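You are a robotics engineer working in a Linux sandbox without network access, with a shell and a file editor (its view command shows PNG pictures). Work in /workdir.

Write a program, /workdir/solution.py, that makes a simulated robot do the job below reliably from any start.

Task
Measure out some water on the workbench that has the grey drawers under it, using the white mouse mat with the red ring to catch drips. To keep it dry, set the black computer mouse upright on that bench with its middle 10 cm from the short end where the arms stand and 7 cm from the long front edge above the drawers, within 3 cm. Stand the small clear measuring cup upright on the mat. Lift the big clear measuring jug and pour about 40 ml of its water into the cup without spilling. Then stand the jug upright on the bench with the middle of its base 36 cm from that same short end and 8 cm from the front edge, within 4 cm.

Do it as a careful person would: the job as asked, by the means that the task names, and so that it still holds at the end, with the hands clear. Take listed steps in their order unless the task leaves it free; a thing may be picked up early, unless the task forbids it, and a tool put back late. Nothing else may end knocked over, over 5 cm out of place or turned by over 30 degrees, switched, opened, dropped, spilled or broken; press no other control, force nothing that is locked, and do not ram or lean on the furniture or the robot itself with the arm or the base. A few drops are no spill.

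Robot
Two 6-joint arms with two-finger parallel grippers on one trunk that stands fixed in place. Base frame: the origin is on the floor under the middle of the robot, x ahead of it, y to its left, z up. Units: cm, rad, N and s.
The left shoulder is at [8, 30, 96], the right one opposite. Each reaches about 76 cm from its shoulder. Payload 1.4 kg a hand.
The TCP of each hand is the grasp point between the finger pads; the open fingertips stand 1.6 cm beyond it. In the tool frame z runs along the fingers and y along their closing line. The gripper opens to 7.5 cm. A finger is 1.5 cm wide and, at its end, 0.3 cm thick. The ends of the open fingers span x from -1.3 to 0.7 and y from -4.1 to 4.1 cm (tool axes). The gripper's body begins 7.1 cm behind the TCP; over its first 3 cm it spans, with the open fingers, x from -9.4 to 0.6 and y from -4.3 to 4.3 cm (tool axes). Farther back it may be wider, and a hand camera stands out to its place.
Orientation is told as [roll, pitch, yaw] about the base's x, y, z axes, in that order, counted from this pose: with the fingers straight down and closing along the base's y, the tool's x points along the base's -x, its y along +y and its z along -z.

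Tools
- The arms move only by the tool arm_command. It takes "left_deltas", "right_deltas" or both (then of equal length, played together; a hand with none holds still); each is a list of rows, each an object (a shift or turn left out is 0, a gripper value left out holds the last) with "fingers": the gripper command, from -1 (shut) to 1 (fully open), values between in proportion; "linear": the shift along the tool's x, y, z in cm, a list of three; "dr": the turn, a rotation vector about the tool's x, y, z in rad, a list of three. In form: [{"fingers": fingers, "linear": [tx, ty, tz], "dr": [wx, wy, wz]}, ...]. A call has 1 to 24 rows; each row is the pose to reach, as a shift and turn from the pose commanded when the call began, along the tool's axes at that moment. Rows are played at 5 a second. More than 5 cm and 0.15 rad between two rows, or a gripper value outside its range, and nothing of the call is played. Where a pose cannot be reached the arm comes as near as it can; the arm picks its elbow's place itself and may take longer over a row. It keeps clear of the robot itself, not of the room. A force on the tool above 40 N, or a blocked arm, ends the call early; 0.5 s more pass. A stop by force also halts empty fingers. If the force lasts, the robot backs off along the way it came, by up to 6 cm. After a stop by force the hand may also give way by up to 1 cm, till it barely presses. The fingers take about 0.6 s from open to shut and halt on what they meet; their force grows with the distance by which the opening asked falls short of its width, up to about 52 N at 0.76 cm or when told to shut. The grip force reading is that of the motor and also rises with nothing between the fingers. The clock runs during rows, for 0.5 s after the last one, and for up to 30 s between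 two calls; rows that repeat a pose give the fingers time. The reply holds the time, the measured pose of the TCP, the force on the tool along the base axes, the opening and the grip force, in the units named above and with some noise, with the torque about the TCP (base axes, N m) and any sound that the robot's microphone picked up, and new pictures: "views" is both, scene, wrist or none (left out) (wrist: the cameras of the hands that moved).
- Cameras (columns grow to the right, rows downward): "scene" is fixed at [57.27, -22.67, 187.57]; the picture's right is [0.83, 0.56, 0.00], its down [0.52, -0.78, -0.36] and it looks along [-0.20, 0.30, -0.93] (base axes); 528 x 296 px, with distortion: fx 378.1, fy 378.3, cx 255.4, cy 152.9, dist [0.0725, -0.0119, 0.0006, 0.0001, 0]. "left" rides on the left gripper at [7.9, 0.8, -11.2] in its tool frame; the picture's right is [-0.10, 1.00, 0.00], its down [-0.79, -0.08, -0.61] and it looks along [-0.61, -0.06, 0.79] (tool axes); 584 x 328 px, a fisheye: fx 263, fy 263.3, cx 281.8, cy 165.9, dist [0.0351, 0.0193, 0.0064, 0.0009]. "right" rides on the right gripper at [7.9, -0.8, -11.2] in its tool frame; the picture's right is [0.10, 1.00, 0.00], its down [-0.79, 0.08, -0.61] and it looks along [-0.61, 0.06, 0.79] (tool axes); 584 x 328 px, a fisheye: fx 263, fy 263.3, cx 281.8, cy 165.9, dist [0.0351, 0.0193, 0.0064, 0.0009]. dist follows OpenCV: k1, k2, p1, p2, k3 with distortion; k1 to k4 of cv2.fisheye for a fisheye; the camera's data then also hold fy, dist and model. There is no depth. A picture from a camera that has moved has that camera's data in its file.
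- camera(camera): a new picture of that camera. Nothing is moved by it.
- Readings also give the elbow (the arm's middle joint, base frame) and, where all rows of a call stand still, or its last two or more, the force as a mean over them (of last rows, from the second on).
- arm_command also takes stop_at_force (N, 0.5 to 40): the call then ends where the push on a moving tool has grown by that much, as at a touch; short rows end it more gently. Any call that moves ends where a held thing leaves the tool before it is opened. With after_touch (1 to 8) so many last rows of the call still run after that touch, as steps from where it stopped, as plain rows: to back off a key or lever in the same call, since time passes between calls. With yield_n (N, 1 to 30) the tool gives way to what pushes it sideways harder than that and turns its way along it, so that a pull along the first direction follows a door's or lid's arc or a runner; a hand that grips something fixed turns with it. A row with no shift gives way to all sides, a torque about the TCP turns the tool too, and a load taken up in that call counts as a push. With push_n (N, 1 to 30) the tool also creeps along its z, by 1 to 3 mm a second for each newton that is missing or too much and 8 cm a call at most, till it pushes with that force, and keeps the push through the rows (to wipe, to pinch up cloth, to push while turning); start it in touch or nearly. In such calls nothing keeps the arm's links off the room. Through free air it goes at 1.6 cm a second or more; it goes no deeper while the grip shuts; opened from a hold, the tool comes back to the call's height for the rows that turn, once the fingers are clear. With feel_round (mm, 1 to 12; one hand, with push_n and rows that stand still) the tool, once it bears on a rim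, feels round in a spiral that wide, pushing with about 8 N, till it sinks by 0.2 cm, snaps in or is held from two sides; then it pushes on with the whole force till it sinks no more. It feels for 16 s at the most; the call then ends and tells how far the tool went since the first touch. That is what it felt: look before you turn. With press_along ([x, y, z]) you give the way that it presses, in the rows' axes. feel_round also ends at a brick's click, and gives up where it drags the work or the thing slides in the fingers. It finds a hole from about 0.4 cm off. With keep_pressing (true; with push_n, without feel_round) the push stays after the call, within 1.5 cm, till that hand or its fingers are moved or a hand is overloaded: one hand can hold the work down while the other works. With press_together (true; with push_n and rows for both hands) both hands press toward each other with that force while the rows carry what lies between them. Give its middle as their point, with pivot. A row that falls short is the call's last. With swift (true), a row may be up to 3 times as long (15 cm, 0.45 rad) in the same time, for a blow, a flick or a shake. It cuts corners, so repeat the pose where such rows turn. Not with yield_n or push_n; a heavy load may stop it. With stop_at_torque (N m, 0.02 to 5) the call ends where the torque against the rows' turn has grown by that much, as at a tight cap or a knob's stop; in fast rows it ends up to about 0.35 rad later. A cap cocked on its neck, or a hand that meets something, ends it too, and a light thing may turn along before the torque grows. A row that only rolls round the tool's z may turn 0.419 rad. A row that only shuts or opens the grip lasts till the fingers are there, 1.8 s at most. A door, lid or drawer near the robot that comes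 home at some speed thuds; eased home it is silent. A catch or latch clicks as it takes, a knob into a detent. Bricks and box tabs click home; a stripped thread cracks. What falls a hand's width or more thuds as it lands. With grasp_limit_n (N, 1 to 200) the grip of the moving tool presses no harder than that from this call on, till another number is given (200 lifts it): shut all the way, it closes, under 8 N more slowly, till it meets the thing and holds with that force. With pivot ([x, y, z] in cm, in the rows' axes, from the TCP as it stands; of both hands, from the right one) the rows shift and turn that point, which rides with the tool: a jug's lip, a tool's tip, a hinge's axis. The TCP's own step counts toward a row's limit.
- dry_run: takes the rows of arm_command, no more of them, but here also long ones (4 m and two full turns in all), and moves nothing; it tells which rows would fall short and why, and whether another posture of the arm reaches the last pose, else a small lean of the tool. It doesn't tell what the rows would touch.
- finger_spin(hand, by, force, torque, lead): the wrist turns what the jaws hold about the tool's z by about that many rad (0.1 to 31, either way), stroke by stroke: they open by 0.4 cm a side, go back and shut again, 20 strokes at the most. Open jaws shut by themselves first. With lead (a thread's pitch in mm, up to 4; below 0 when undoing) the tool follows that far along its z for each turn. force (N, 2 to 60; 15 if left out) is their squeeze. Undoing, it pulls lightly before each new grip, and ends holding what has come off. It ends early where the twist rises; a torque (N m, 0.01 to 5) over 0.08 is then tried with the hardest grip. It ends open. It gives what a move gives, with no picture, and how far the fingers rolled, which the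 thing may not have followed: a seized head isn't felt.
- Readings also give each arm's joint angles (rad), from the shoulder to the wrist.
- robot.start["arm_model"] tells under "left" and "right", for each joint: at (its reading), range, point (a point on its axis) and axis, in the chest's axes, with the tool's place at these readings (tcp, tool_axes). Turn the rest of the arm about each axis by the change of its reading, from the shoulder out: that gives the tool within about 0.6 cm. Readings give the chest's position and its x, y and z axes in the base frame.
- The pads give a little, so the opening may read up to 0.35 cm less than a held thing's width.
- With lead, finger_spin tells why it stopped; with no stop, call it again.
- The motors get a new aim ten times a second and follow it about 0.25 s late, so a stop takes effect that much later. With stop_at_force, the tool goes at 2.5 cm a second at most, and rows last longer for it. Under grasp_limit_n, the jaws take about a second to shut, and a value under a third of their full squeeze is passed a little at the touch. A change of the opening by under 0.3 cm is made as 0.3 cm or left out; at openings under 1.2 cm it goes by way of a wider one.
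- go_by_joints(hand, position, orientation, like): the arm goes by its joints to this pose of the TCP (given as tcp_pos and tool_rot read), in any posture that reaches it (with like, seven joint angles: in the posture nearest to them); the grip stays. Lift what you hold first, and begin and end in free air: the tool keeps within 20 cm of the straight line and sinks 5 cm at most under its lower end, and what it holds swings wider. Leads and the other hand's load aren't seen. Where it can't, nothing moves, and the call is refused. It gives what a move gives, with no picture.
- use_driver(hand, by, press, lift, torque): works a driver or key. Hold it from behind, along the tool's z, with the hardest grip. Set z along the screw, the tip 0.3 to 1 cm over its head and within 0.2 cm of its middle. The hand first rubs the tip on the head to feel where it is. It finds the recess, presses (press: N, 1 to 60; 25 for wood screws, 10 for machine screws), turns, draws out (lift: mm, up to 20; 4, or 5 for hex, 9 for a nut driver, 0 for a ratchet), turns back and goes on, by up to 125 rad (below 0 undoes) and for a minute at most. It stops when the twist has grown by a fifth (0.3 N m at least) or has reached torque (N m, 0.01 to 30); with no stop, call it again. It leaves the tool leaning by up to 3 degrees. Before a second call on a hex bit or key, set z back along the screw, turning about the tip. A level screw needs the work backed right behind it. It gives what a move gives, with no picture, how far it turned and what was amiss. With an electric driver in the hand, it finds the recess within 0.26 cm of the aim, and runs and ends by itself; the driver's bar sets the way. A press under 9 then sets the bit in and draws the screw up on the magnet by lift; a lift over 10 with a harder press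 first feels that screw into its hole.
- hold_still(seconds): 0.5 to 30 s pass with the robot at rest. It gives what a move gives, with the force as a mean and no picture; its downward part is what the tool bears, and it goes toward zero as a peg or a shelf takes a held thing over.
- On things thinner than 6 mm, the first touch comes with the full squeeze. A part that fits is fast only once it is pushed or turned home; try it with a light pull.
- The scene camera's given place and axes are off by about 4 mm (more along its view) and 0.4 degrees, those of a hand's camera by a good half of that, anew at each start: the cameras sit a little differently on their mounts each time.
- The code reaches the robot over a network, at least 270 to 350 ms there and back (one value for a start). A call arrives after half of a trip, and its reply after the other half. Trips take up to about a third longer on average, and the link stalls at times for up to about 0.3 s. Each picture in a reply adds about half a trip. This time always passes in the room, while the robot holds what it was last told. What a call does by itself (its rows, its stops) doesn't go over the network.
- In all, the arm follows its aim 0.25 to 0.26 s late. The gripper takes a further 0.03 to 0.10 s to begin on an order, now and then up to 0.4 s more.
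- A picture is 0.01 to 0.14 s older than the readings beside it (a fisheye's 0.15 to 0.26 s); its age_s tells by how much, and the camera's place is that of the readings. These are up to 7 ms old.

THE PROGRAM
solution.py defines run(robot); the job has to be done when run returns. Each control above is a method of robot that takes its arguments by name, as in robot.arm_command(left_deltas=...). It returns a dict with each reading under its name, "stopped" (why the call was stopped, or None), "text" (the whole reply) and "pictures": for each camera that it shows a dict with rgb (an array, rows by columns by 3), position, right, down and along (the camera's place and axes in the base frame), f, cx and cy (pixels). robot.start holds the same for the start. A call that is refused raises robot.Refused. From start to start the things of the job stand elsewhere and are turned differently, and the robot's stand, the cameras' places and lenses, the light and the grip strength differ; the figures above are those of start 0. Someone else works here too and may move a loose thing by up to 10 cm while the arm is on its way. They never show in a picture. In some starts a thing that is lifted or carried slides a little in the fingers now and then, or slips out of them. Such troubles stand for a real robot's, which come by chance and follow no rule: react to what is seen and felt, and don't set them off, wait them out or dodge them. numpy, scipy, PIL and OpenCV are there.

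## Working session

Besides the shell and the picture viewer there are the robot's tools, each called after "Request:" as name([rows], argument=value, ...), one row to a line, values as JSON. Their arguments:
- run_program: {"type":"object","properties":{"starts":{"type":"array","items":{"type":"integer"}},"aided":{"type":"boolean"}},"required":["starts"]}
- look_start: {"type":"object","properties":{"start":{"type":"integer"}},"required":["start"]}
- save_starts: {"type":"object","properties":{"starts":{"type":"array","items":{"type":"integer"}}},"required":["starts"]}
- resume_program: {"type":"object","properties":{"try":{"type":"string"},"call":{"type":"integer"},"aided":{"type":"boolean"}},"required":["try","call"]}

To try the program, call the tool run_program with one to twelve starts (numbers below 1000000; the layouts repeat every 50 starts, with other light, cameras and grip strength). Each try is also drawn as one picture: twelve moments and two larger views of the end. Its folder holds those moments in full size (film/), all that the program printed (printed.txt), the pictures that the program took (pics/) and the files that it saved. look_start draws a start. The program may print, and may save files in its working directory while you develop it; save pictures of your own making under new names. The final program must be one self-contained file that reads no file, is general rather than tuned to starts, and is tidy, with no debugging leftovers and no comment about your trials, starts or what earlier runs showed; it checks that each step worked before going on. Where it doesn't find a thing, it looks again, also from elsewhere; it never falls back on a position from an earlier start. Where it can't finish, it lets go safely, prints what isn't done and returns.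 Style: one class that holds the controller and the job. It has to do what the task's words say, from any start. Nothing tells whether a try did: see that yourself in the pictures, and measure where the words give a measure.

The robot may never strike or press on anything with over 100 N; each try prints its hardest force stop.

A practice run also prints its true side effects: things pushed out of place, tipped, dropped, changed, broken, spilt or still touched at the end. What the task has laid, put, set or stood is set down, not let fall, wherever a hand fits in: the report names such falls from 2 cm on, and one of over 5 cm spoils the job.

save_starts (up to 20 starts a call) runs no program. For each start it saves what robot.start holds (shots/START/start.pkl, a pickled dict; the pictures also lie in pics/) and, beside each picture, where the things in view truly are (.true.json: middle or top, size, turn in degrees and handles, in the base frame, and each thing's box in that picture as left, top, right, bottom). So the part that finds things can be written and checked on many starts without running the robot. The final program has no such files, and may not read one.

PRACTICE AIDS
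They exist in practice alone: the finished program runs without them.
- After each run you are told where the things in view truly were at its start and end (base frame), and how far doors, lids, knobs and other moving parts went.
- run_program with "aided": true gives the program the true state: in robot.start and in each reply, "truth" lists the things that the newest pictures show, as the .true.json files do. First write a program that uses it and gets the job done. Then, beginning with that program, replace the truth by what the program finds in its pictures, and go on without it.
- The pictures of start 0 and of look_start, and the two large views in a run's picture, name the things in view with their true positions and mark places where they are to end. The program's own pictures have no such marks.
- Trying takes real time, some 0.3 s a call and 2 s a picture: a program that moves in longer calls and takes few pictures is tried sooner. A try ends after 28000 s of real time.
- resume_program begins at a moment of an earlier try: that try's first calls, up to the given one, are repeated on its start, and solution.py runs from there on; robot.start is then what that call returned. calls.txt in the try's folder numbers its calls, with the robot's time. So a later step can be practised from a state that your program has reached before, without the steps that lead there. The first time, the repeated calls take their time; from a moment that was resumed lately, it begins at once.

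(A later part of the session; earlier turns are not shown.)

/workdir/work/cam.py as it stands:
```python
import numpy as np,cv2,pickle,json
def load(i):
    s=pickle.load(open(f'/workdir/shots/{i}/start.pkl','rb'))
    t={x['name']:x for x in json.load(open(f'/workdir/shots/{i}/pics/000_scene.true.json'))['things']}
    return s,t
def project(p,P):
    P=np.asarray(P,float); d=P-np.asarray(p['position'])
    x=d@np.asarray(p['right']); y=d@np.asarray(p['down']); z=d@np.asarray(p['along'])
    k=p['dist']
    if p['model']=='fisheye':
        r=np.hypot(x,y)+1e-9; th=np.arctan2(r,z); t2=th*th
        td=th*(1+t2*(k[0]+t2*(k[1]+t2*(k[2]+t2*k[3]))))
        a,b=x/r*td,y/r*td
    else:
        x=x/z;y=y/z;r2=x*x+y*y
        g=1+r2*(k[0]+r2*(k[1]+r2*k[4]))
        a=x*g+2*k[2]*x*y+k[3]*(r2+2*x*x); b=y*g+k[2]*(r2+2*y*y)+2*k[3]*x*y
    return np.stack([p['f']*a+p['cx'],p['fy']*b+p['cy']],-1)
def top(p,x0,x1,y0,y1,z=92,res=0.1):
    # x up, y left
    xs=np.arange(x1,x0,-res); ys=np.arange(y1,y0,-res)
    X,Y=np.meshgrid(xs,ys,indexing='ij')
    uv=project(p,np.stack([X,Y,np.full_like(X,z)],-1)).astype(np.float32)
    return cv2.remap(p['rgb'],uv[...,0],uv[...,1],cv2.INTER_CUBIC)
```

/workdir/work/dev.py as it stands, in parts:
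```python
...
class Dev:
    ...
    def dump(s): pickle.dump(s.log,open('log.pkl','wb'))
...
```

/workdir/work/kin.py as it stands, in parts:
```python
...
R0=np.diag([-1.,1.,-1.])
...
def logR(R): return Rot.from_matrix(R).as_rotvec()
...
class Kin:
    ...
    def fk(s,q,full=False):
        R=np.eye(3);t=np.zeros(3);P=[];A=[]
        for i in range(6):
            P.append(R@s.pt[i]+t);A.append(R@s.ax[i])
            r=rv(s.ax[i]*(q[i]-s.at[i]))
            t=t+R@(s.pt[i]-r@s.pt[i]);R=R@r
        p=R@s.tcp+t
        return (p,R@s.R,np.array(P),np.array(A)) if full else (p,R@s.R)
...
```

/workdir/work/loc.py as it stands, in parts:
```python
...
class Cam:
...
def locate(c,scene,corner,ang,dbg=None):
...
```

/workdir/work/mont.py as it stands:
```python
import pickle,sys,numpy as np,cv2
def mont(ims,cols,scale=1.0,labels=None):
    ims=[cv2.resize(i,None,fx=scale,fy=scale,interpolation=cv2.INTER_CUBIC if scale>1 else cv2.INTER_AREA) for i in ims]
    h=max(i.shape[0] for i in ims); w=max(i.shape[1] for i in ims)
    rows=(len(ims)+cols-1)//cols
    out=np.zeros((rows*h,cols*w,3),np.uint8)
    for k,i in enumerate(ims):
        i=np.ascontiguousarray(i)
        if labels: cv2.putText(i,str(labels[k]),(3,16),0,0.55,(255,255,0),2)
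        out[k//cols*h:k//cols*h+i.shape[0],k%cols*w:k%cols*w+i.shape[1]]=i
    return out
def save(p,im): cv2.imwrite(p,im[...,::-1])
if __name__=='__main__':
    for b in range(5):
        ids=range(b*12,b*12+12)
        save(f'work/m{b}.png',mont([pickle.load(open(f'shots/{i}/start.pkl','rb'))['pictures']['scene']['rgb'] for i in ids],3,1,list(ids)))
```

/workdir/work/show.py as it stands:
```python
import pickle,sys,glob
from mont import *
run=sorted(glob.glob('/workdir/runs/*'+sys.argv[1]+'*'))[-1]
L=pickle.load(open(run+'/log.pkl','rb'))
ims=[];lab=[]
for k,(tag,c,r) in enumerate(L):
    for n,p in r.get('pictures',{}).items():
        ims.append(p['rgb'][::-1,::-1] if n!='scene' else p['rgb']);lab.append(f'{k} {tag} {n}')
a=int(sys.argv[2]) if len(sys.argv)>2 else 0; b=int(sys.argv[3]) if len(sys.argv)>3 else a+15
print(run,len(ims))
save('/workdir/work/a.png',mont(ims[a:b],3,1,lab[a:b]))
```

```bash
cd /workdir/work; cat t2.py t3.py; python show.py 010_start3 ; ls /workdir/runs/010_start3 /workdir/runs/010_start3/film; python -c "
import pickle
L=pickle.load(open('/workdir/runs/010_start3/log.pkl','rb'))
for t in L[2][2]['truth']: print(t)
S=pickle.load(open('/workdir/runs/010_start3/start.pkl','rb'))
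for t in S['truth']: print(t)
print(S['arm_model']['left'])
"
```

```text
import pickle
from loc import *; from mont import *
C=pickle.load(open('c5.pkl','rb'))
def tri(obs):
    A=np.zeros((3,3));b=np.zeros(3)
    for k,uv in obs:
        c=C[k]; d=c.R@c.unlens(np.array(uv,float)); M=np.eye(3)-np.outer(d,d);A+=M;b+=M@c.p
    return np.linalg.solve(A,b)
def ring(r,z,n=60): a=np.linspace(0,2*np.pi,n); return np.stack([r*np.cos(a),r*np.sin(a),0*a+z],1)
def show(k,o,yaw,curves,size=110,sc=5,zc=7):
    c=C[k]; T=lambda P:np.asarray(P,float)@Rz(yaw).T+o
    m=c.project(T([[-1,0,zc]]))[0]; x0,y0=int(m[0]-size),int(m[1]-size)
    im=cv2.warpAffine(c.rgb,np.array([[sc,0,-x0*sc],[0,sc,-y0*sc]],float),(2*size*sc,2*size*sc),flags=cv2.INTER_CUBIC)
    for cu in curves:
        for u in (c.project(T(cu))-[x0,y0])*sc: cv2.circle(im,(int(u[0]),int(u[1])),1,(0,255,0),-1)
    return im[::-1,::-1]
if __name__=='__main__':
    o=np.array([56.2+1.06-.6,25.1+1.06+.1,92])
    zs=np.linspace(2.5,12,20)
    cur=[ring(6,14.5),ring(5,0),ring(5.3,4.5),[[7.2,0,14.5]]]+[np.stack([0*zs+x,0*zs+y,zs],1) for x in(-8.9,-10.1) for y in (-1,1)]
    save('a.png',mont([show(k,o,np.pi/4,cur,100,3) for k in (2,3,5,6,7,8)],3))
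from cam import load; from dev import *
np.set_printoptions(precision=2,suppress=True,linewidth=200)
g=np.arange(-6,6,.06); zs=np.arange(.25,14.5,.05)
X,Z=np.meshgrid(g,zs,indexing='ij'); r=4.85+Z/14.5; W=2*np.sqrt(np.maximum(r*r-X*X,0))*.06*.05
for h in (3,4,4.8,5,6,12): print(h,W[Z<h].sum())
for th in range(50,82,2):
    a=th*D; print(th,[round(W[(-(X-lx)*np.sin(a)+(Z-14.5)*np.cos(a))<0].sum()) for lx in (5.85,7.1)])
s,t=load(0); k=Kin(s,'left')
for name,p,azs in (('near',[50.5,19.4,102],(-55,-45,-35)),('near4',[50.5,12.4,102],(-55,-45,-35)),('far',[60,31,102],(-55,-45,-35)),('far2',[67,37,102],(-55,-45,-35))):
    for az in azs:
        for pit in (50,60,75,90):
            q,e=k.ik(np.array(p,float),tool(az*D,pit*D),None,100); print(name,az,pit,q,round(e,2))
/workdir/runs/010_start39 11
/workdir/runs/010_start3:
calls.txt
film
film.png
log.pkl
pics
printed.txt
solution.py
start.pkl

/workdir/runs/010_start3/film:
00_0s.png
01_5s.png
02_5s.png
03_12s.png
04_12s.png
05_19s.png
06_19s.png
07_25s.png
08_25s.png
09_29s.png
10_29s.png
11_29s.png
{'name': 'computer mouse', 'centre': [49.6, 4.9, 94.2], 'size': [5.8, 10.5, 3.8], 'yaw': -117.0, 'tilt': 0, 'foot_top_z': [92.3, 96.0]}
{'name': 'workbench right end', 'top': [36.1, 4.9, 92.0], 'size': [24.0, 10.0], 'yaw': -135.0}
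{'name': 'measuring cup', 'centre': [42.8, -17.0, 94.5], 'size': [6.2, 6.0, 5.0], 'yaw': -178.0, 'tilt': 0, 'foot_top_z': [92.0, 97.0]}
{'name': 'mouse pad', 'centre': [54.2, 1.8, 92.1], 'size': [23.7, 18.7, 0.3], 'yaw': -115.0, 'tilt': 0, 'foot_top_z': [92.0, 92.3]}
{'name': 'measuring jug', 'centre': [55.0, 24.8, 99.2], 'size': [17.3, 12.0, 14.5], 'yaw': 53.0, 'tilt': 0, 'foot_top_z': [92.0, 106.5], 'handles': [[59.9, 31.2, 100.0]]}
{'name': 'workbench', 'centre': [113.1, 50.6, 46.0], 'size': [201.4, 61.4, 92.0], 'yaw': -135.0, 'tilt': 0, 'foot_top_z': [0.0, 92.0]}
{'name': 'degreaser can', 'centre': [60.1, -26.5, 101.4], 'size': [6.6, 6.6, 18.8], 'yaw': -75.0, 'tilt': 0, 'foot_top_z': [92.0, 110.8]}
{'name': 'workshop sign', 'centre': [63.8, -15.3, 104.4], 'size': [26.2, 0.3, 26.2], 'yaw': -132.0, 'tilt': 19, 'foot_top_z': [92.0, 116.8]}
{'name': 'rear brake lever', 'centre': [39.5, 71.0, 112.8], 'handles': [[38.4, 68.5, 112.2]], 'moves': 'turns', 'axis': [-0.82, 0.46, -0.35], 'pivot': [41.6, 75.8, 114.3], 'now': -0.0, 'shut_open': [0.0, 13.0]}
{'name': 'computer mouse', 'centre': [49.6, 4.9, 94.2], 'size': [5.8, 10.5, 3.8], 'yaw': -117.0, 'tilt': 0, 'foot_top_z': [92.3, 96.0]}
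{'name': 'workbench right end', 'top': [36.1, 4.9, 92.0], 'size': [24.0, 10.0], 'yaw': -135.0}
{'name': 'measuring cup', 'centre': [42.8, -17.0, 94.5], 'size': [6.2, 6.0, 5.0], 'yaw': -178.0, 'tilt': 0, 'foot_top_z': [92.0, 97.0]}
{'name': 'mouse pad', 'centre': [54.2, 1.8, 92.1], 'size': [23.7, 18.7, 0.3], 'yaw': -115.0, 'tilt': 0, 'foot_top_z': [92.0, 92.3]}
{'name': 'measuring jug', 'centre': [55.0, 24.8, 99.2], 'size': [17.3, 12.0, 14.5], 'yaw': 53.0, 'tilt': 0, 'foot_top_z': [92.0, 106.5], 'handles': [[59.9, 31.2, 100.0]]}
{'name': 'workbench', 'centre': [113.1, 50.6, 46.0], 'size': [201.4, 61.4, 92.0], 'yaw': -135.0, 'tilt': 0, 'foot_top_z': [0.0, 92.0]}
{'name': 'degreaser can', 'centre': [60.1, -26.5, 101.4], 'size': [6.6, 6.6, 18.8], 'yaw': -75.0, 'tilt': 0, 'foot_top_z': [92.0, 110.8]}
{'name': 'workshop sign', 'centre': [63.8, -15.3, 104.4], 'size': [26.2, 0.3, 26.2], 'yaw': -132.0, 'tilt': 19, 'foot_top_z': [92.0, 116.8]}
{'name': 'vice handle', 'centre': [-4.0, -50.6, 96.1], 'handles': [[-8.7, -45.5, 96.1]], 'moves': 'turns', 'axis': [0.71, 0.71, 0.0], 'pivot': [-5.4, -52.1, 96.1], 'now': 3960.0, 'shut_open': [0.0, 6300.0]}
{'at': [-0.00524, 0.13317, 0.0, 2.0553, 0.96325, 1.57045, -0.00367], 'range': [[-2.58309, 3.01942], [-1.53589, 2.05949], [0.0, 0.0], [0.03491, 3.05433], [-1.53589, 1.53589], [0.03491, 3.10669], [-2.05949, 2.05949]], 'point': [[6.0, 30.0, -4.09], [8.0, 30.01, 0.0], [8.0, 30.01, 0.0], [11.5, 30.03, 26.17], [34.95, 30.15, 16.87], [38.83, 30.17, 9.43], [34.84, 30.15, 5.94]], 'axis': [[0.0, 0.0, -1.0], [-0.0053, 1.0, 0.0], [0.0, 0.0, 0.0], [-0.0053, 1.0, 0.0], [-0.0053, 1.0, 0.0], [0.9999, 0.0053, -0.01], [0.01, 0.0004, 1.0]], 'slides': [False, False, False, False, False, False, False], 'tcp': [30.31, 30.14, -7.11], 'tool_axes': [[-1.0, -0.0017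, 0.01], [-0.0017, 1.0, -0.0004], [-0.01, -0.0004, -1.0]]}
```

View /workdir/work/a.png

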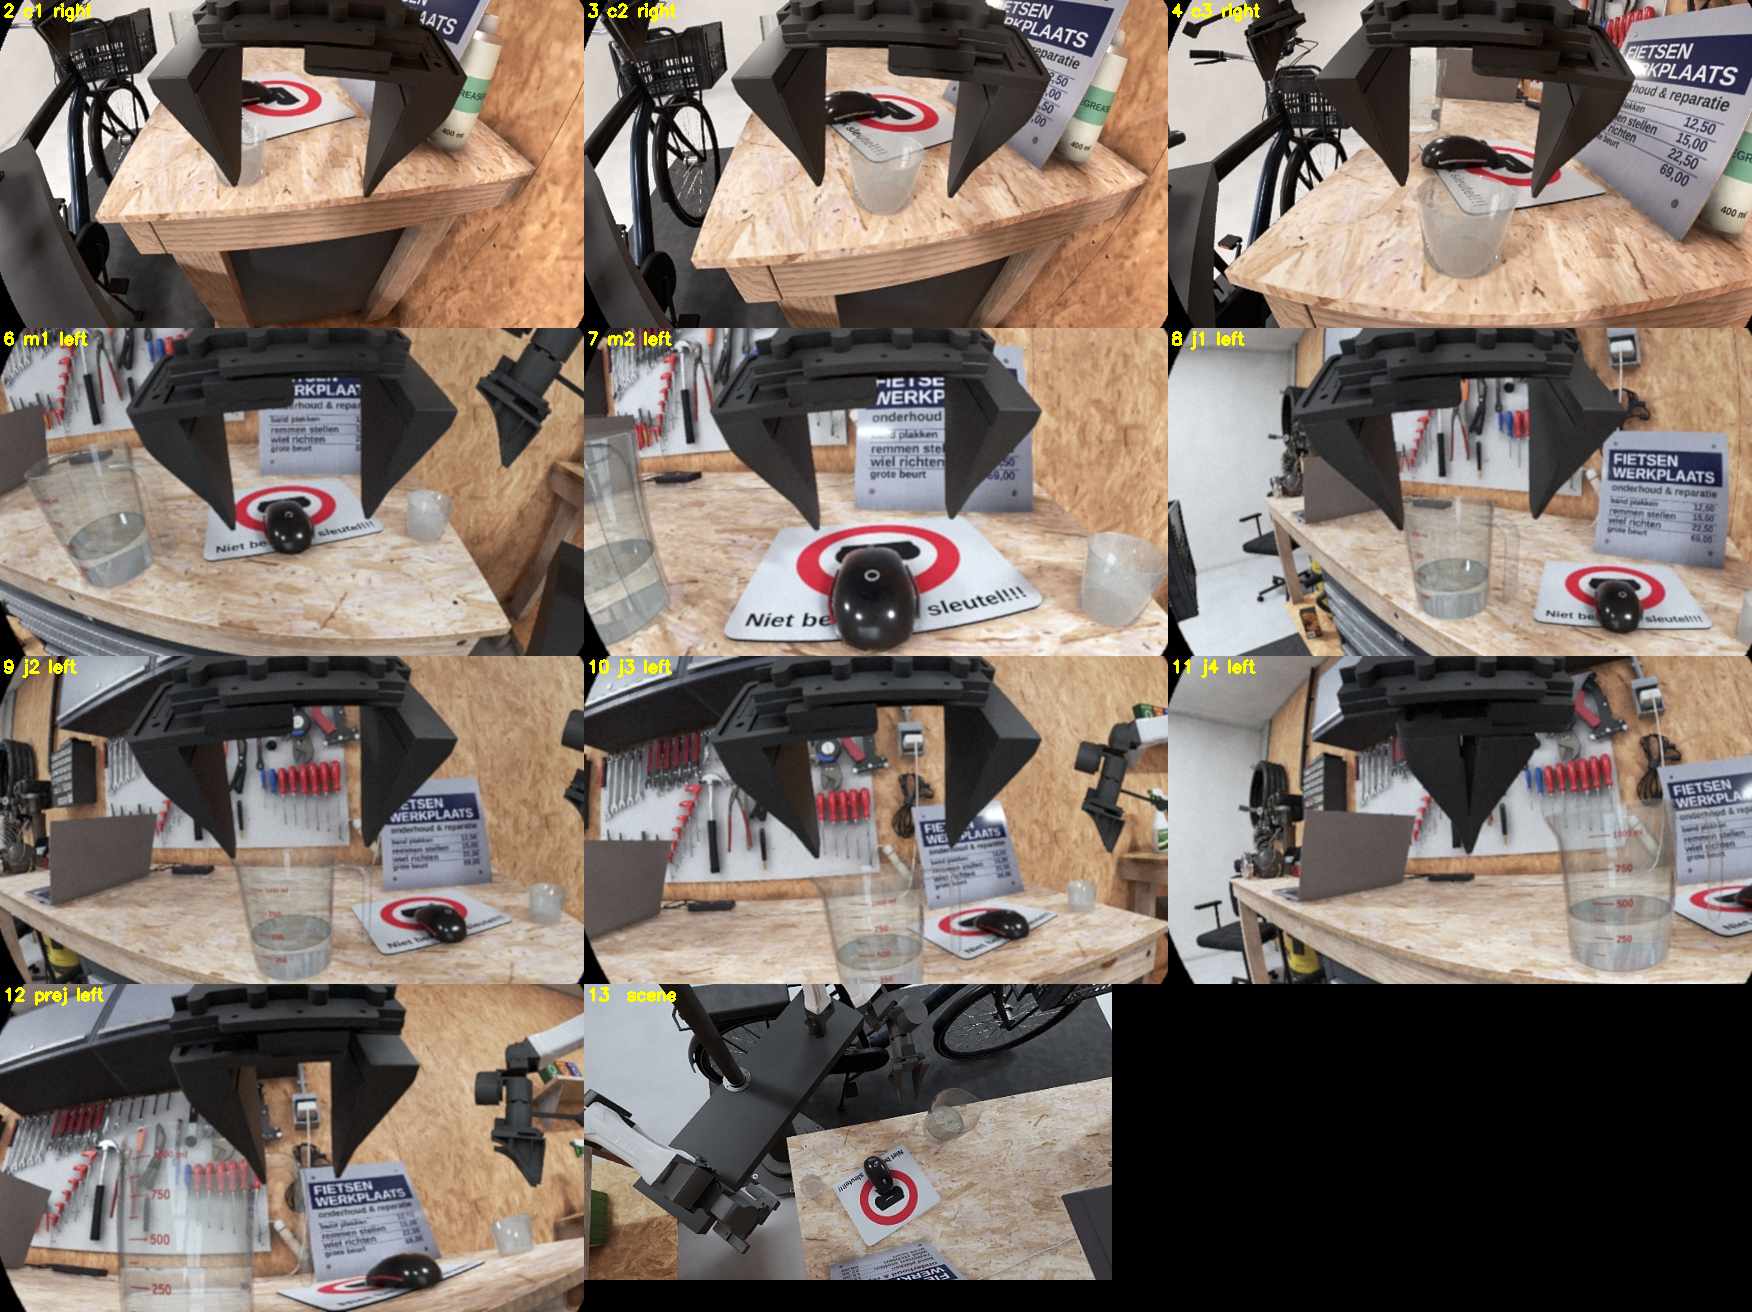

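```bash
cd /workdir/work; python - <<'E'
import pickle
from mont import *
ims=[];lab=[]
for run in ('006_start0','007_start0','008_start0'):
    L=pickle.load(open(f'/workdir/runs/{run}/log.pkl','rb'))
    print(run,[(k,t,list(r.get('pictures',{}))) for k,(t,c,r) in enumerate(L) if r.get('pictures')])
    for k,(t,c,r) in enumerate(L):
        for n,p in r.get('pictures',{}).items():
            if n=='left' and not(run.startswith('006') and k<len(L)-8): ims.append(p['rgb'][::-1,::-1]);lab.append(f'{run[:3]} {k} {t}')
print(len(ims))
save('a.png',mont(ims[:12],3,1,lab[:12]))
E
```

```text
006_start0 [(2, 'pre', ['left']), (3, 'down', ['left']), (5, 'lift', ['left']), (7, 'down', ['left']), (9, 'up', ['left']), (12, 'pre', ['right']), (13, 'down', ['right']), (15, 'lift', ['right']), (17, 'down', ['right']), (19, 'up', ['right']), (21, 'prej', ['left']), (22, 'prej', ['left']), (23, 'in', ['left']), (24, 'shut', ['left']), (25, 'lift', ['scene', 'left']), (26, '', ['scene'])]
007_start0 [(1, 'lift', ['scene', 'left']), (3, 'watch', ['right']), (4, 'over', ['scene', 'left']), (5, 't25', ['scene', 'left']), (7, 't45', ['scene', 'left']), (8, 't45', ['right']), (10, 't50', ['scene', 'left']), (11, 't50', ['right'])]
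008_start0 [(0, 'watch', ['right']), (2, 's0', ['right']), (4, 's1', ['right']), (6, 's2', ['right']), (8, 's3', ['right']), (10, 's4', ['right']), (12, 's5', ['right']), (14, 's6', ['right']), (16, 's7', ['right']), (18, 's8', ['right']), (20, 's9', ['right']), (22, 's10', ['right']), (24, 's11', ['right']), (26, 's12', ['right']), (28, 's13', ['right']), (30, 's14', ['right']), (32, 's15', ['right'])]
10
```

View /workdir/work/a.png

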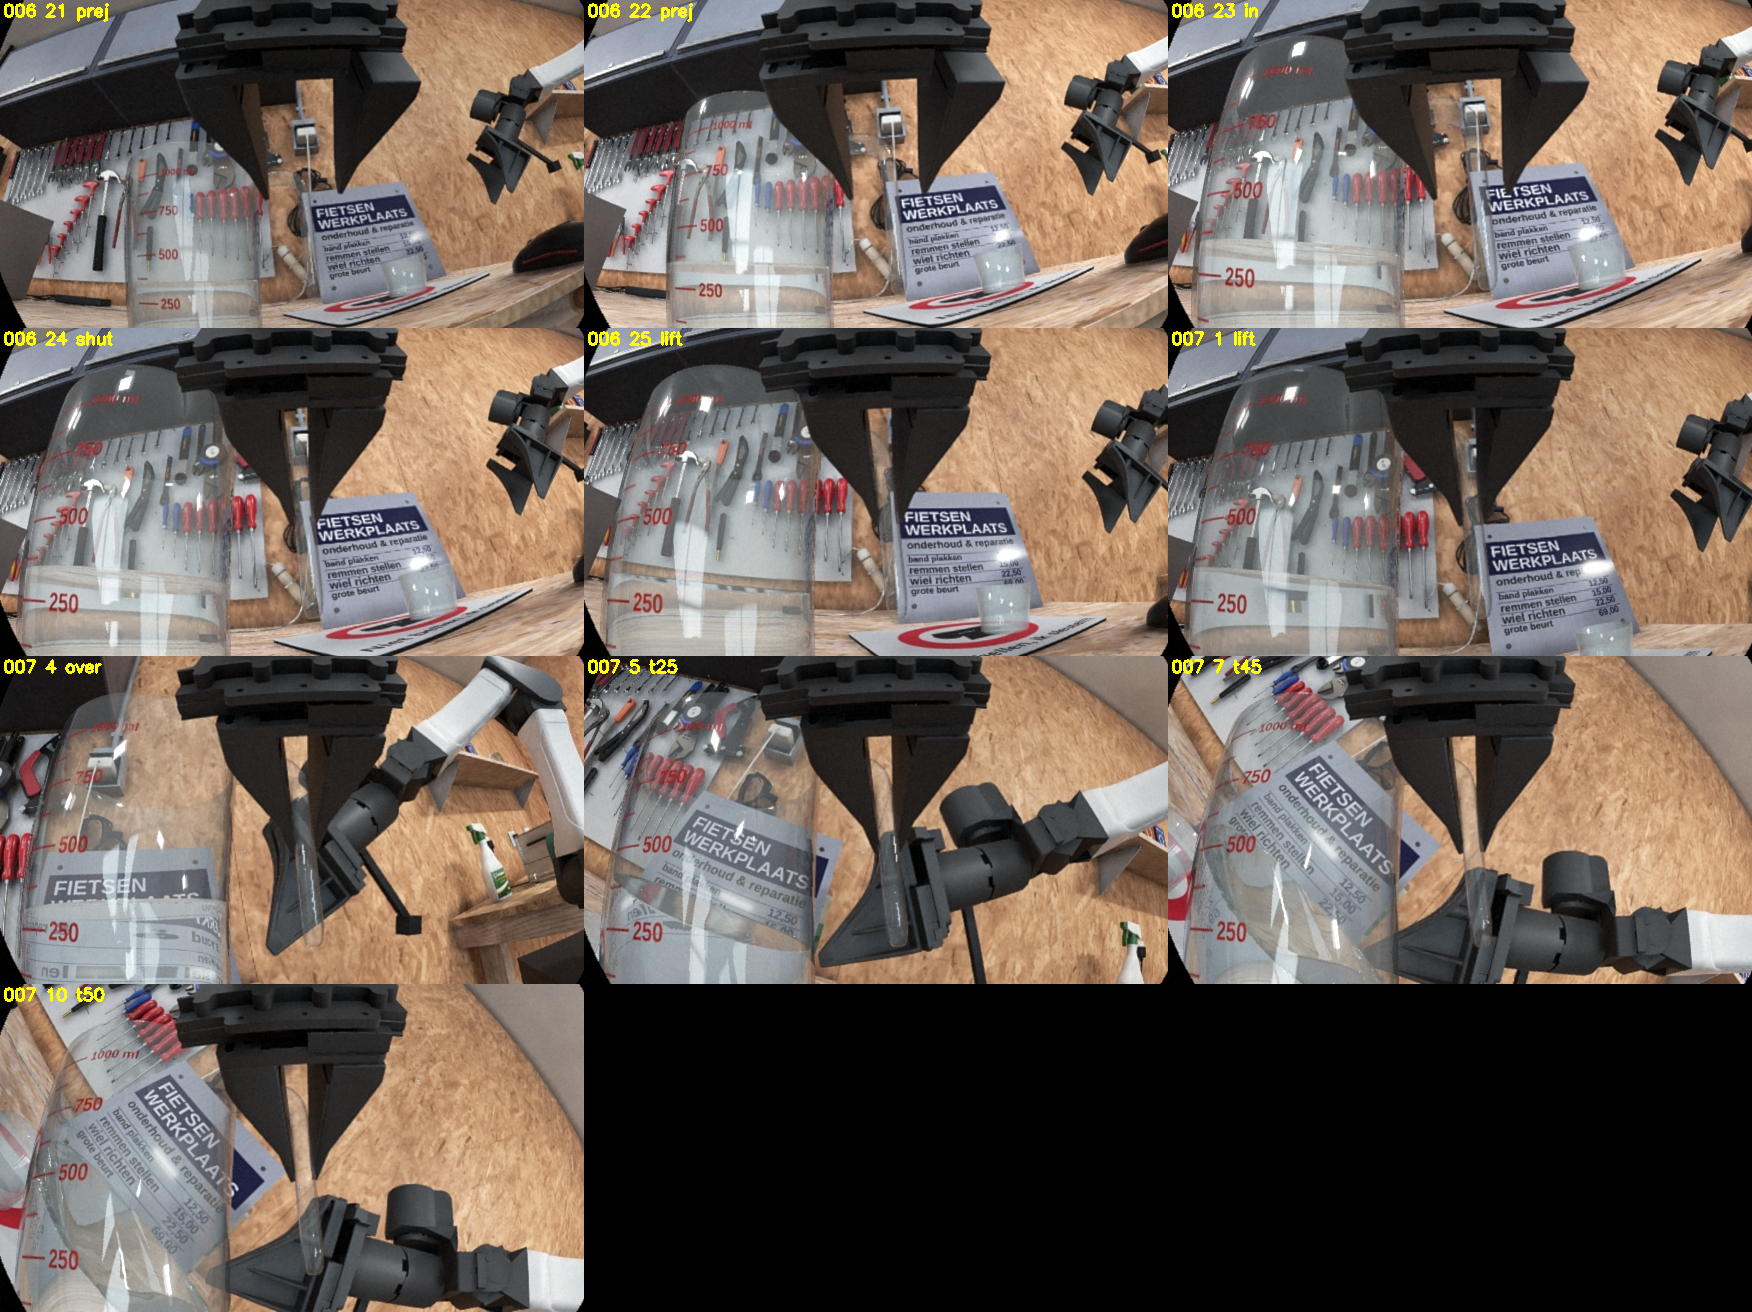

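```bash
cd /workdir/work; cat > t4.py <<'E'
import pickle,glob
from loc import *; from dev import T
np.set_printoptions(precision=2,suppress=True,linewidth=200)
out={}
for run in sorted(glob.glob('/workdir/runs/010_*')):
    S=pickle.load(open(run+'/start.pkl','rb')); L=pickle.load(open(run+'/log.pkl','rb'))
    sc=Cam(S['pictures']['scene']); b=T(S,'workbench'); a=45*D
    U=np.array([np.cos(a),np.sin(a)]);V=np.array([U[1],-U[0]])
    corner=np.array(b['centre'][:2])-U*100.7-V*30.7
    print(run,corner,b['yaw'])
    for tag,cmd,r in L:
        for h,p in r.get('pictures',{}).items():
            if h=='scene' or tag=='prej': continue
            c=Cam(p); res=locate(c,sc,corner,a)
            if res is None: print(tag,'fail'); continue
            k=Kin(S,h); q=np.array(r[h+'_joint angles'])[k.idx]; _,_,P,A=k.fk(q,True)
            J=np.vstack([np.cross(A,c.p0-P).T,A.T]); e=np.r_[c.p-c.p0,logR(c.R@c.R0.T)]
            print(' ',tag,res[0],res[1],'dp',e[:3],'dr',e[3:]/D,'dq',np.linalg.solve(J,e)/D,'q',q)
            out[run,tag]=(h,q,J,e,res,P,A,c.p0,c.R0)
pickle.dump(out,open('reg.pkl','wb'))
E
python t4.py | head -62
```

```text
/workdir/runs/010_start1 [20.19  1.1 ] -135.0
  c1 138 160 dp [-0.41 -0.25 -0.22] dr [-0.01 -5.36  0.99] dq [ 0.34 -4.23  3.59 -4.5   0.88 -0.98] q [ 0.21  0.02  1.63  1.16  1.47 -0.29]
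  c2 205 256 dp [-0.71  0.19 -0.23] dr [ 1.49 -5.31  0.74] dq [ 1.55 -4.57  3.95 -4.76  1.43  0.22] q [0.49 0.01 1.74 0.96 1.59 0.04]
  c3 209 254 dp [-0.6   0.23  0.13] dr [ 1.12 -5.48  0.57] dq [ 1.4  -4.69  4.27 -5.01  1.53 -0.11] q [ 0.43  0.01  1.81  0.67  1.41 -0.21]
  m1 197 293 dp [0.49 0.34 0.39] dr [ 0.52  1.27 -2.25] dq [-0.39  1.52 -2.24  2.19 -1.23 -2.35] q [ 0.49  0.06  1.49  1.17  1.53 -0.1 ]
  m2 200 267 dp [0.41 0.87 0.06] dr [ 0.89  1.05 -2.41] dq [-0.85  0.7  -0.97  1.5  -1.68 -2.79] q [0.55 0.41 1.3  0.82 1.61 0.06]
  j1 104 181 dp [-0.2   0.18  0.47] dr [ 1.23  1.52 -2.63] dq [ 0.69  0.94 -1.8   2.32 -0.6  -2.07] q [ 0.19 -0.19  1.64  0.97  1.7   0.14]
  j2 106 162 dp [0.18 0.25 0.36] dr [ 0.68  0.07 -2.26] dq [ 0.1   0.68 -1.57  1.84 -0.93 -2.31] q [-0.22 -0.11  1.6   0.92  1.1  -0.47]
  j3 56 84 dp [0.54 0.2  0.45] dr [ 0.1  -0.98 -1.66] dq [-0.05  1.25 -2.75  2.16 -1.07 -2.11] q [-0.42  0.21  1.29  1.17  0.71 -0.98]
  j4 36 71 dp [-0.08  0.55  0.4 ] dr [ 1.3   0.55 -2.26] dq [-0.25  0.37 -1.53  2.45 -1.1  -2.93] q [-0.36  0.16  1.64  0.44  1.14 -0.33]
/workdir/runs/010_start12 [20.19  1.1 ] -135.0
  c1 139 169 dp [-0.72  0.01 -0.42] dr [ 3.69 -3.44  1.22] dq [-0.52 -4.11  4.18 -3.69 -3.8  -0.61] q [ 0.07  0.17  1.47  1.19  1.43 -0.42]
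  c2 228 271 dp [-0.74  0.29 -0.15] dr [ 4.23 -2.29  1.74] dq [ 0.38 -3.7   3.35 -3.2  -3.53  0.1 ] q [ 0.33  0.1   1.66  0.96  1.52 -0.1 ]
  c3 213 277 dp [-0.7   0.4   0.16] dr [ 3.4  -2.65  2.42] dq [ 0.47 -3.91  3.46 -3.01 -3.2  -0.1 ] q [ 0.28  0.1   1.71  0.7   1.32 -0.34]
  m1 246 328 dp [0.11 0.74 0.21] dr [2.09 3.37 1.37] dq [-1.6   2.01 -1.7   3.66  0.14 -0.32] q [ 0.49  0.06  1.49  1.16  1.52 -0.11]
  m2 287 343 dp [ 0.1   1.03 -0.11] dr [1.91 3.23 1.1 ] dq [-1.47  1.69 -1.73  3.78 -0.24 -0.28] q [0.55 0.42 1.28 0.83 1.61 0.06]
  j1 135 206 dp [-0.01  0.19 -0.24] dr [-0.11  3.33  1.02] dq [-0.69  1.96 -1.1   2.48  0.05  0.4 ] q [ 0.04 -0.09  1.57  0.93  1.6   0.03]
  j2 158 206 dp [-0.04 -0.05 -0.24] dr [-1.88  3.83  0.93] dq [-0.23  2.85 -2.84  3.69  0.01  1.04] q [-0.32  0.06  1.43  0.96  1.04 -0.56]
  j3 147 184 dp [-0.1  -0.15 -0.36] dr [-2.52  3.8   0.8 ] dq [-0.05  3.84 -5.35  4.93 -0.18  1.43] q [-0.47  0.44  0.95  1.33  0.69 -1.06]
  j4 92 128 dp [-0.06 -0.1  -0.49] dr [-2.55  3.58  1.25] dq [-0.23  2.9  -3.45  4.18  0.24  1.48] q [-0.42  0.36  1.4   0.51  1.09 -0.37]
/workdir/runs/010_start13 [20.19  1.1 ] -135.0
  c1 92 115 dp [-0.53 -0.24  0.27] dr [-1.44  0.75  2.52] dq [ 1.02 -0.89  0.64  1.46  0.71 -1.83] q [ 0.2  -0.09  1.75  1.16  1.47 -0.29]
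  c2 128 159 dp [-0.61 -0.44  0.1 ] dr [-2.05  0.48  2.6 ] dq [ 1.23 -0.74  0.78  1.33  0.83 -1.9 ] q [ 0.51 -0.1   1.84  0.97  1.6   0.07]
  c3 173 209 dp [-0.52 -0.32 -0.14] dr [-2.25 -0.16  2.41] dq [ 1.22 -0.9   1.31  0.76  0.95 -2.24] q [ 0.45 -0.1   1.92  0.67  1.42 -0.2 ]
  m1 249 313 dp [-1.2   0.07 -0.05] dr [-1.15 -2.3  -1.39] dq [ 1.35 -4.05  3.81 -2.34  0.05 -0.07] q [ 0.49  0.06  1.5   1.16  1.53 -0.1 ]
  m2 169 262 dp [-1.21  0.35 -0.11] dr [-0.84 -2.14 -1.66] dq [ 0.84 -4.77  6.81 -4.34 -0.13 -0.91] q [0.55 0.42 1.29 0.83 1.61 0.06]
  j1 81 121 dp [-1.6   0.41  0.07] dr [ 0.54 -3.39 -2.04] dq [-0.01 -5.71  5.29 -3.02 -0.85 -1.98] q [ 0.04 -0.03  1.52  0.93  1.6   0.03]
  j2 80 113 dp [-1.16  0.84  0.61] dr [ 1.18 -3.6  -1.59] dq [-1.78 -4.17  3.33 -1.47 -2.11 -3.01] q [-0.3   0.12  1.35  0.97  1.06 -0.53]
  j3 66 90 dp [-0.81  1.01  0.77] dr [ 1.25 -4.02 -1.11] dq [-1.96 -3.68  3.88 -1.35 -1.89 -3.92] q [-0.45  0.52  0.85  1.33  0.69 -1.02]
  j4 44 55 dp [-1.57  1.04  0.69] dr [ 1.87 -3.19 -1.35] dq [-1.87 -5.15  6.1  -3.4  -2.2  -2.69] q [-0.4   0.41  1.31  0.53  1.1  -0.36]
/workdir/runs/010_start17 [20.19  1.1 ] -135.0
  c1 111 145 dp [ 0.34 -0.96  0.34] dr [-0.36  1.88  2.89] dq [-1.26  1.06 -1.25  2.37 -1.56 -3.86] q [ 0.3  -0.1   1.76  1.15  1.5  -0.2 ]
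  c2 160 207 dp [ 0.38 -1.1   0.33] dr [-1.55  1.98  3.1 ] dq [-1.27  0.94 -1.03  2.31 -1.72 -4.03] q [ 0.61 -0.08  1.82  0.96  1.64  0.15]
  c3 209 259 dp [ 0.41 -0.95  0.12] dr [-1.86  0.93  3.15] dq [-0.88  0.77 -0.85  2.21 -1.55 -3.91] q [ 0.53 -0.08  1.91  0.66  1.47 -0.13]
  m1 269 341 dp [-0.62 -0.57  0.16] dr [-2.81 -3.18  0.1 ] dq [ 1.13 -2.95  1.74 -2.99 -0.38  1.52] q [ 0.49  0.07  1.49  1.17  1.52 -0.1 ]
  m2 160 299 dp [-0.65 -0.61  0.15] dr [-3.22 -3.16 -0.26] dq [ 0.92 -3.82  4.61 -5.12 -0.52  1.15] q [0.55 0.42 1.28 0.84 1.61 0.07]
  j1 106 146 dp [-0.66 -0.07  0.35] dr [-2.48 -4.48 -0.8 ] dq [ 0.21 -4.03  1.77 -2.67 -1.24  0.31] q [ 0.28 -0.3   1.72  0.99  1.76  0.21]
  j2 130 168 dp [-0.17  0.51  1.08] dr [-0.23 -4.07 -0.71] dq [-1.66 -1.97 -1.02 -0.45 -2.31 -1.22] q [-0.18 -0.23  1.7   0.93  1.13 -0.44]
  j3 76 109 dp [-0.14  0.7   1.18] dr [ 0.58 -3.95 -0.47] dq [-1.7  -1.51 -1.01  0.29 -1.92 -2.17] q [-0.4   0.06  1.45  1.13  0.72 -0.96]
  j4 81 107 dp [-0.4   0.67  1.01] dr [ 0.45 -4.34 -0.39] dq [-1.69 -3.19  1.56 -2.4  -2.29 -0.5 ] q [-0.35  0.03  1.79  0.42  1.15 -0.32]
/workdir/runs/010_start22 [20.19 -6.  ] -135.0
  c1 110 139 dp [-0.66 -0.91  0.43] dr [-0.35 -2.15  1.92] dq [-1.28 -2.76  0.92  0.22 -0.61 -3.21] q [ 0.   -0.13  1.77  1.2   1.41 -0.49]
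  c2 146 191 dp [-0.79 -0.72  0.39] dr [-0.19 -1.91  1.81] dq [ 0.01 -3.26  1.37  0.24 -0.01 -1.98] q [ 0.34 -0.19  1.93  0.98  1.52 -0.1 ]
  c3 198 260 dp [-0.71 -0.79  0.37] dr [-0.55 -2.62  1.73] dq [-0.29 -3.69  2.08 -0.15 -0.16 -2.45] q [ 0.28 -0.19  1.99  0.72  1.32 -0.34]
  m1 313 380 dp [-0.36 -0.71  0.11] dr [-1.05 -2.04 -0.17] dq [ 1.45 -0.94  0.34 -1.63  0.94  0.98] q [0.67 0.22 1.31 1.18 1.6  0.06]
  m2 229 367 dp [-0.34 -0.58  0.1 ] dr [-0.96 -1.91 -0.29] dq [ 0.97 -1.55  2.04 -2.54  0.76  0.31] q [0.68 0.63 0.96 0.95 1.68 0.17]
  j1 151 188 dp [-0.51 -0.31  0.08] dr [-0.07 -2.92 -0.55] dq [ 1.05 -2.8   2.53 -2.61  0.7   0.04] q [ 0.2  -0.    1.48  0.93  1.71  0.15]
  j2 154 202 dp [-0.28 -0.07  0.55] dr [ 0.64 -2.79 -0.4 ] dq [ 0.16 -2.37  1.51 -1.85 -0.02 -0.35] q [-0.16  0.08  1.42  0.89  1.15 -0.42]
  j3 109 148 dp [-0.07  0.02  0.68] dr [ 0.92 -2.81 -0.32] dq [-0.07 -2.36  2.12 -2.38 -0.26 -0.45] q [-0.34  0.4   1.03  1.15  0.74 -0.87]
  j4 105 125 dp [-0.44  0.23  0.53] dr [ 0.94 -2.62 -0.06] dq [-0.43 -2.8   3.04 -2.86 -0.31 -0.43] q [-0.29  0.36  1.39  0.48  1.19 -0.28]
/workdir/runs/010_start27 [20.19  1.1 ] -135.0
  c1 140 164 dp [0.53 0.52 0.09] dr [ 0.86  1.73 -0.34] dq [ 0.52  2.36 -2.78  1.95 -0.61  1.11] q [ 0.03  0.18  1.46  1.19  1.41 -0.46]
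  c2 230 274 dp [0.56 0.47 0.08] dr [ 0.45  1.99 -0.12] dq [ 0.17  2.62 -2.77  1.89 -0.8   0.68] q [ 0.29  0.11  1.64  0.96  1.5  -0.13]
  c3 259 326 dp [ 0.54  0.51 -0.1 ] dr [0.23 2.02 0.16] dq [ 0.38  2.66 -2.76  1.84 -0.45  0.62] q [ 0.24  0.12  1.69  0.72  1.3  -0.36]
  m1 267 344 dp [0.86 1.27 0.01] dr [2.07 2.55 0.87] dq [-2.88  2.3  -1.66  2.68 -0.3  -2.08] q [ 0.5   0.05  1.49  1.16  1.53 -0.1 ]
  m2 249 367 dp [ 0.89  1.39 -0.38] dr [1.88 2.48 0.63] dq [-2.28  2.3  -2.04  2.78 -0.68 -1.53] q [0.55 0.41 1.3  0.81 1.61 0.06]
  j1 154 224 dp [ 0.74  0.94 -0.23] dr [0.82 2.76 0.38] dq [-2.71  2.49 -1.05  1.13 -1.46 -1.84] q [ 0.25 -0.27  1.7   0.98  1.74  0.18]
  j2 151 207 dp [ 0.81  0.77 -0.23] dr [-0.5   3.11  0.49] dq [-1.28  4.11 -2.97  2.36 -0.4  -0.78] q [-0.21 -0.2   1.68  0.92  1.11 -0.46]
  j3 148 177 dp [ 0.88  0.71 -0.37] dr [-1.04  3.07  0.37] dq [-0.39  4.94 -5.07  3.54  0.26 -0.23] q [-0.42  0.11  1.4   1.16  0.7  -0.98]
  j4 85 115 dp [ 0.89  0.69 -0.45] dr [-1.19  2.9   0.69] dq [-0.6   4.51 -4.38  2.95  0.01  0.14] q [-0.36  0.09  1.73  0.43  1.14 -0.33]
/workdir/runs/010_start3 [20.19  1.1 ] -135.0
  c1 105 126 dp [-0.12  0.01  0.01] dr [ 0.33  2.76 -2.93] dq [-0.91  1.85 -1.38  1.95  0.18  2.09] q [ 0.05  0.05  1.6   1.18  1.42 -0.44]
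```

```bash
cd /workdir/work; python - <<'E'
import pickle
from mont import *
L7=pickle.load(open(f'/workdir/runs/007_start0/log.pkl','rb'));L8=pickle.load(open(f'/workdir/runs/008_start0/log.pkl','rb'))
g=lambda L,k,n='right':L[k][2]['pictures'][n]['rgb']
ims=[g(L7,3),g(L7,11),g(L8,2),g(L8,28)]
ims=[i[::-1,::-1] for i in ims]
ims+= [g(L7,4,'scene'),g(L7,10,'scene')]
save('a.png',mont(ims,2,1.6))
E
```

```text
(no output)
```

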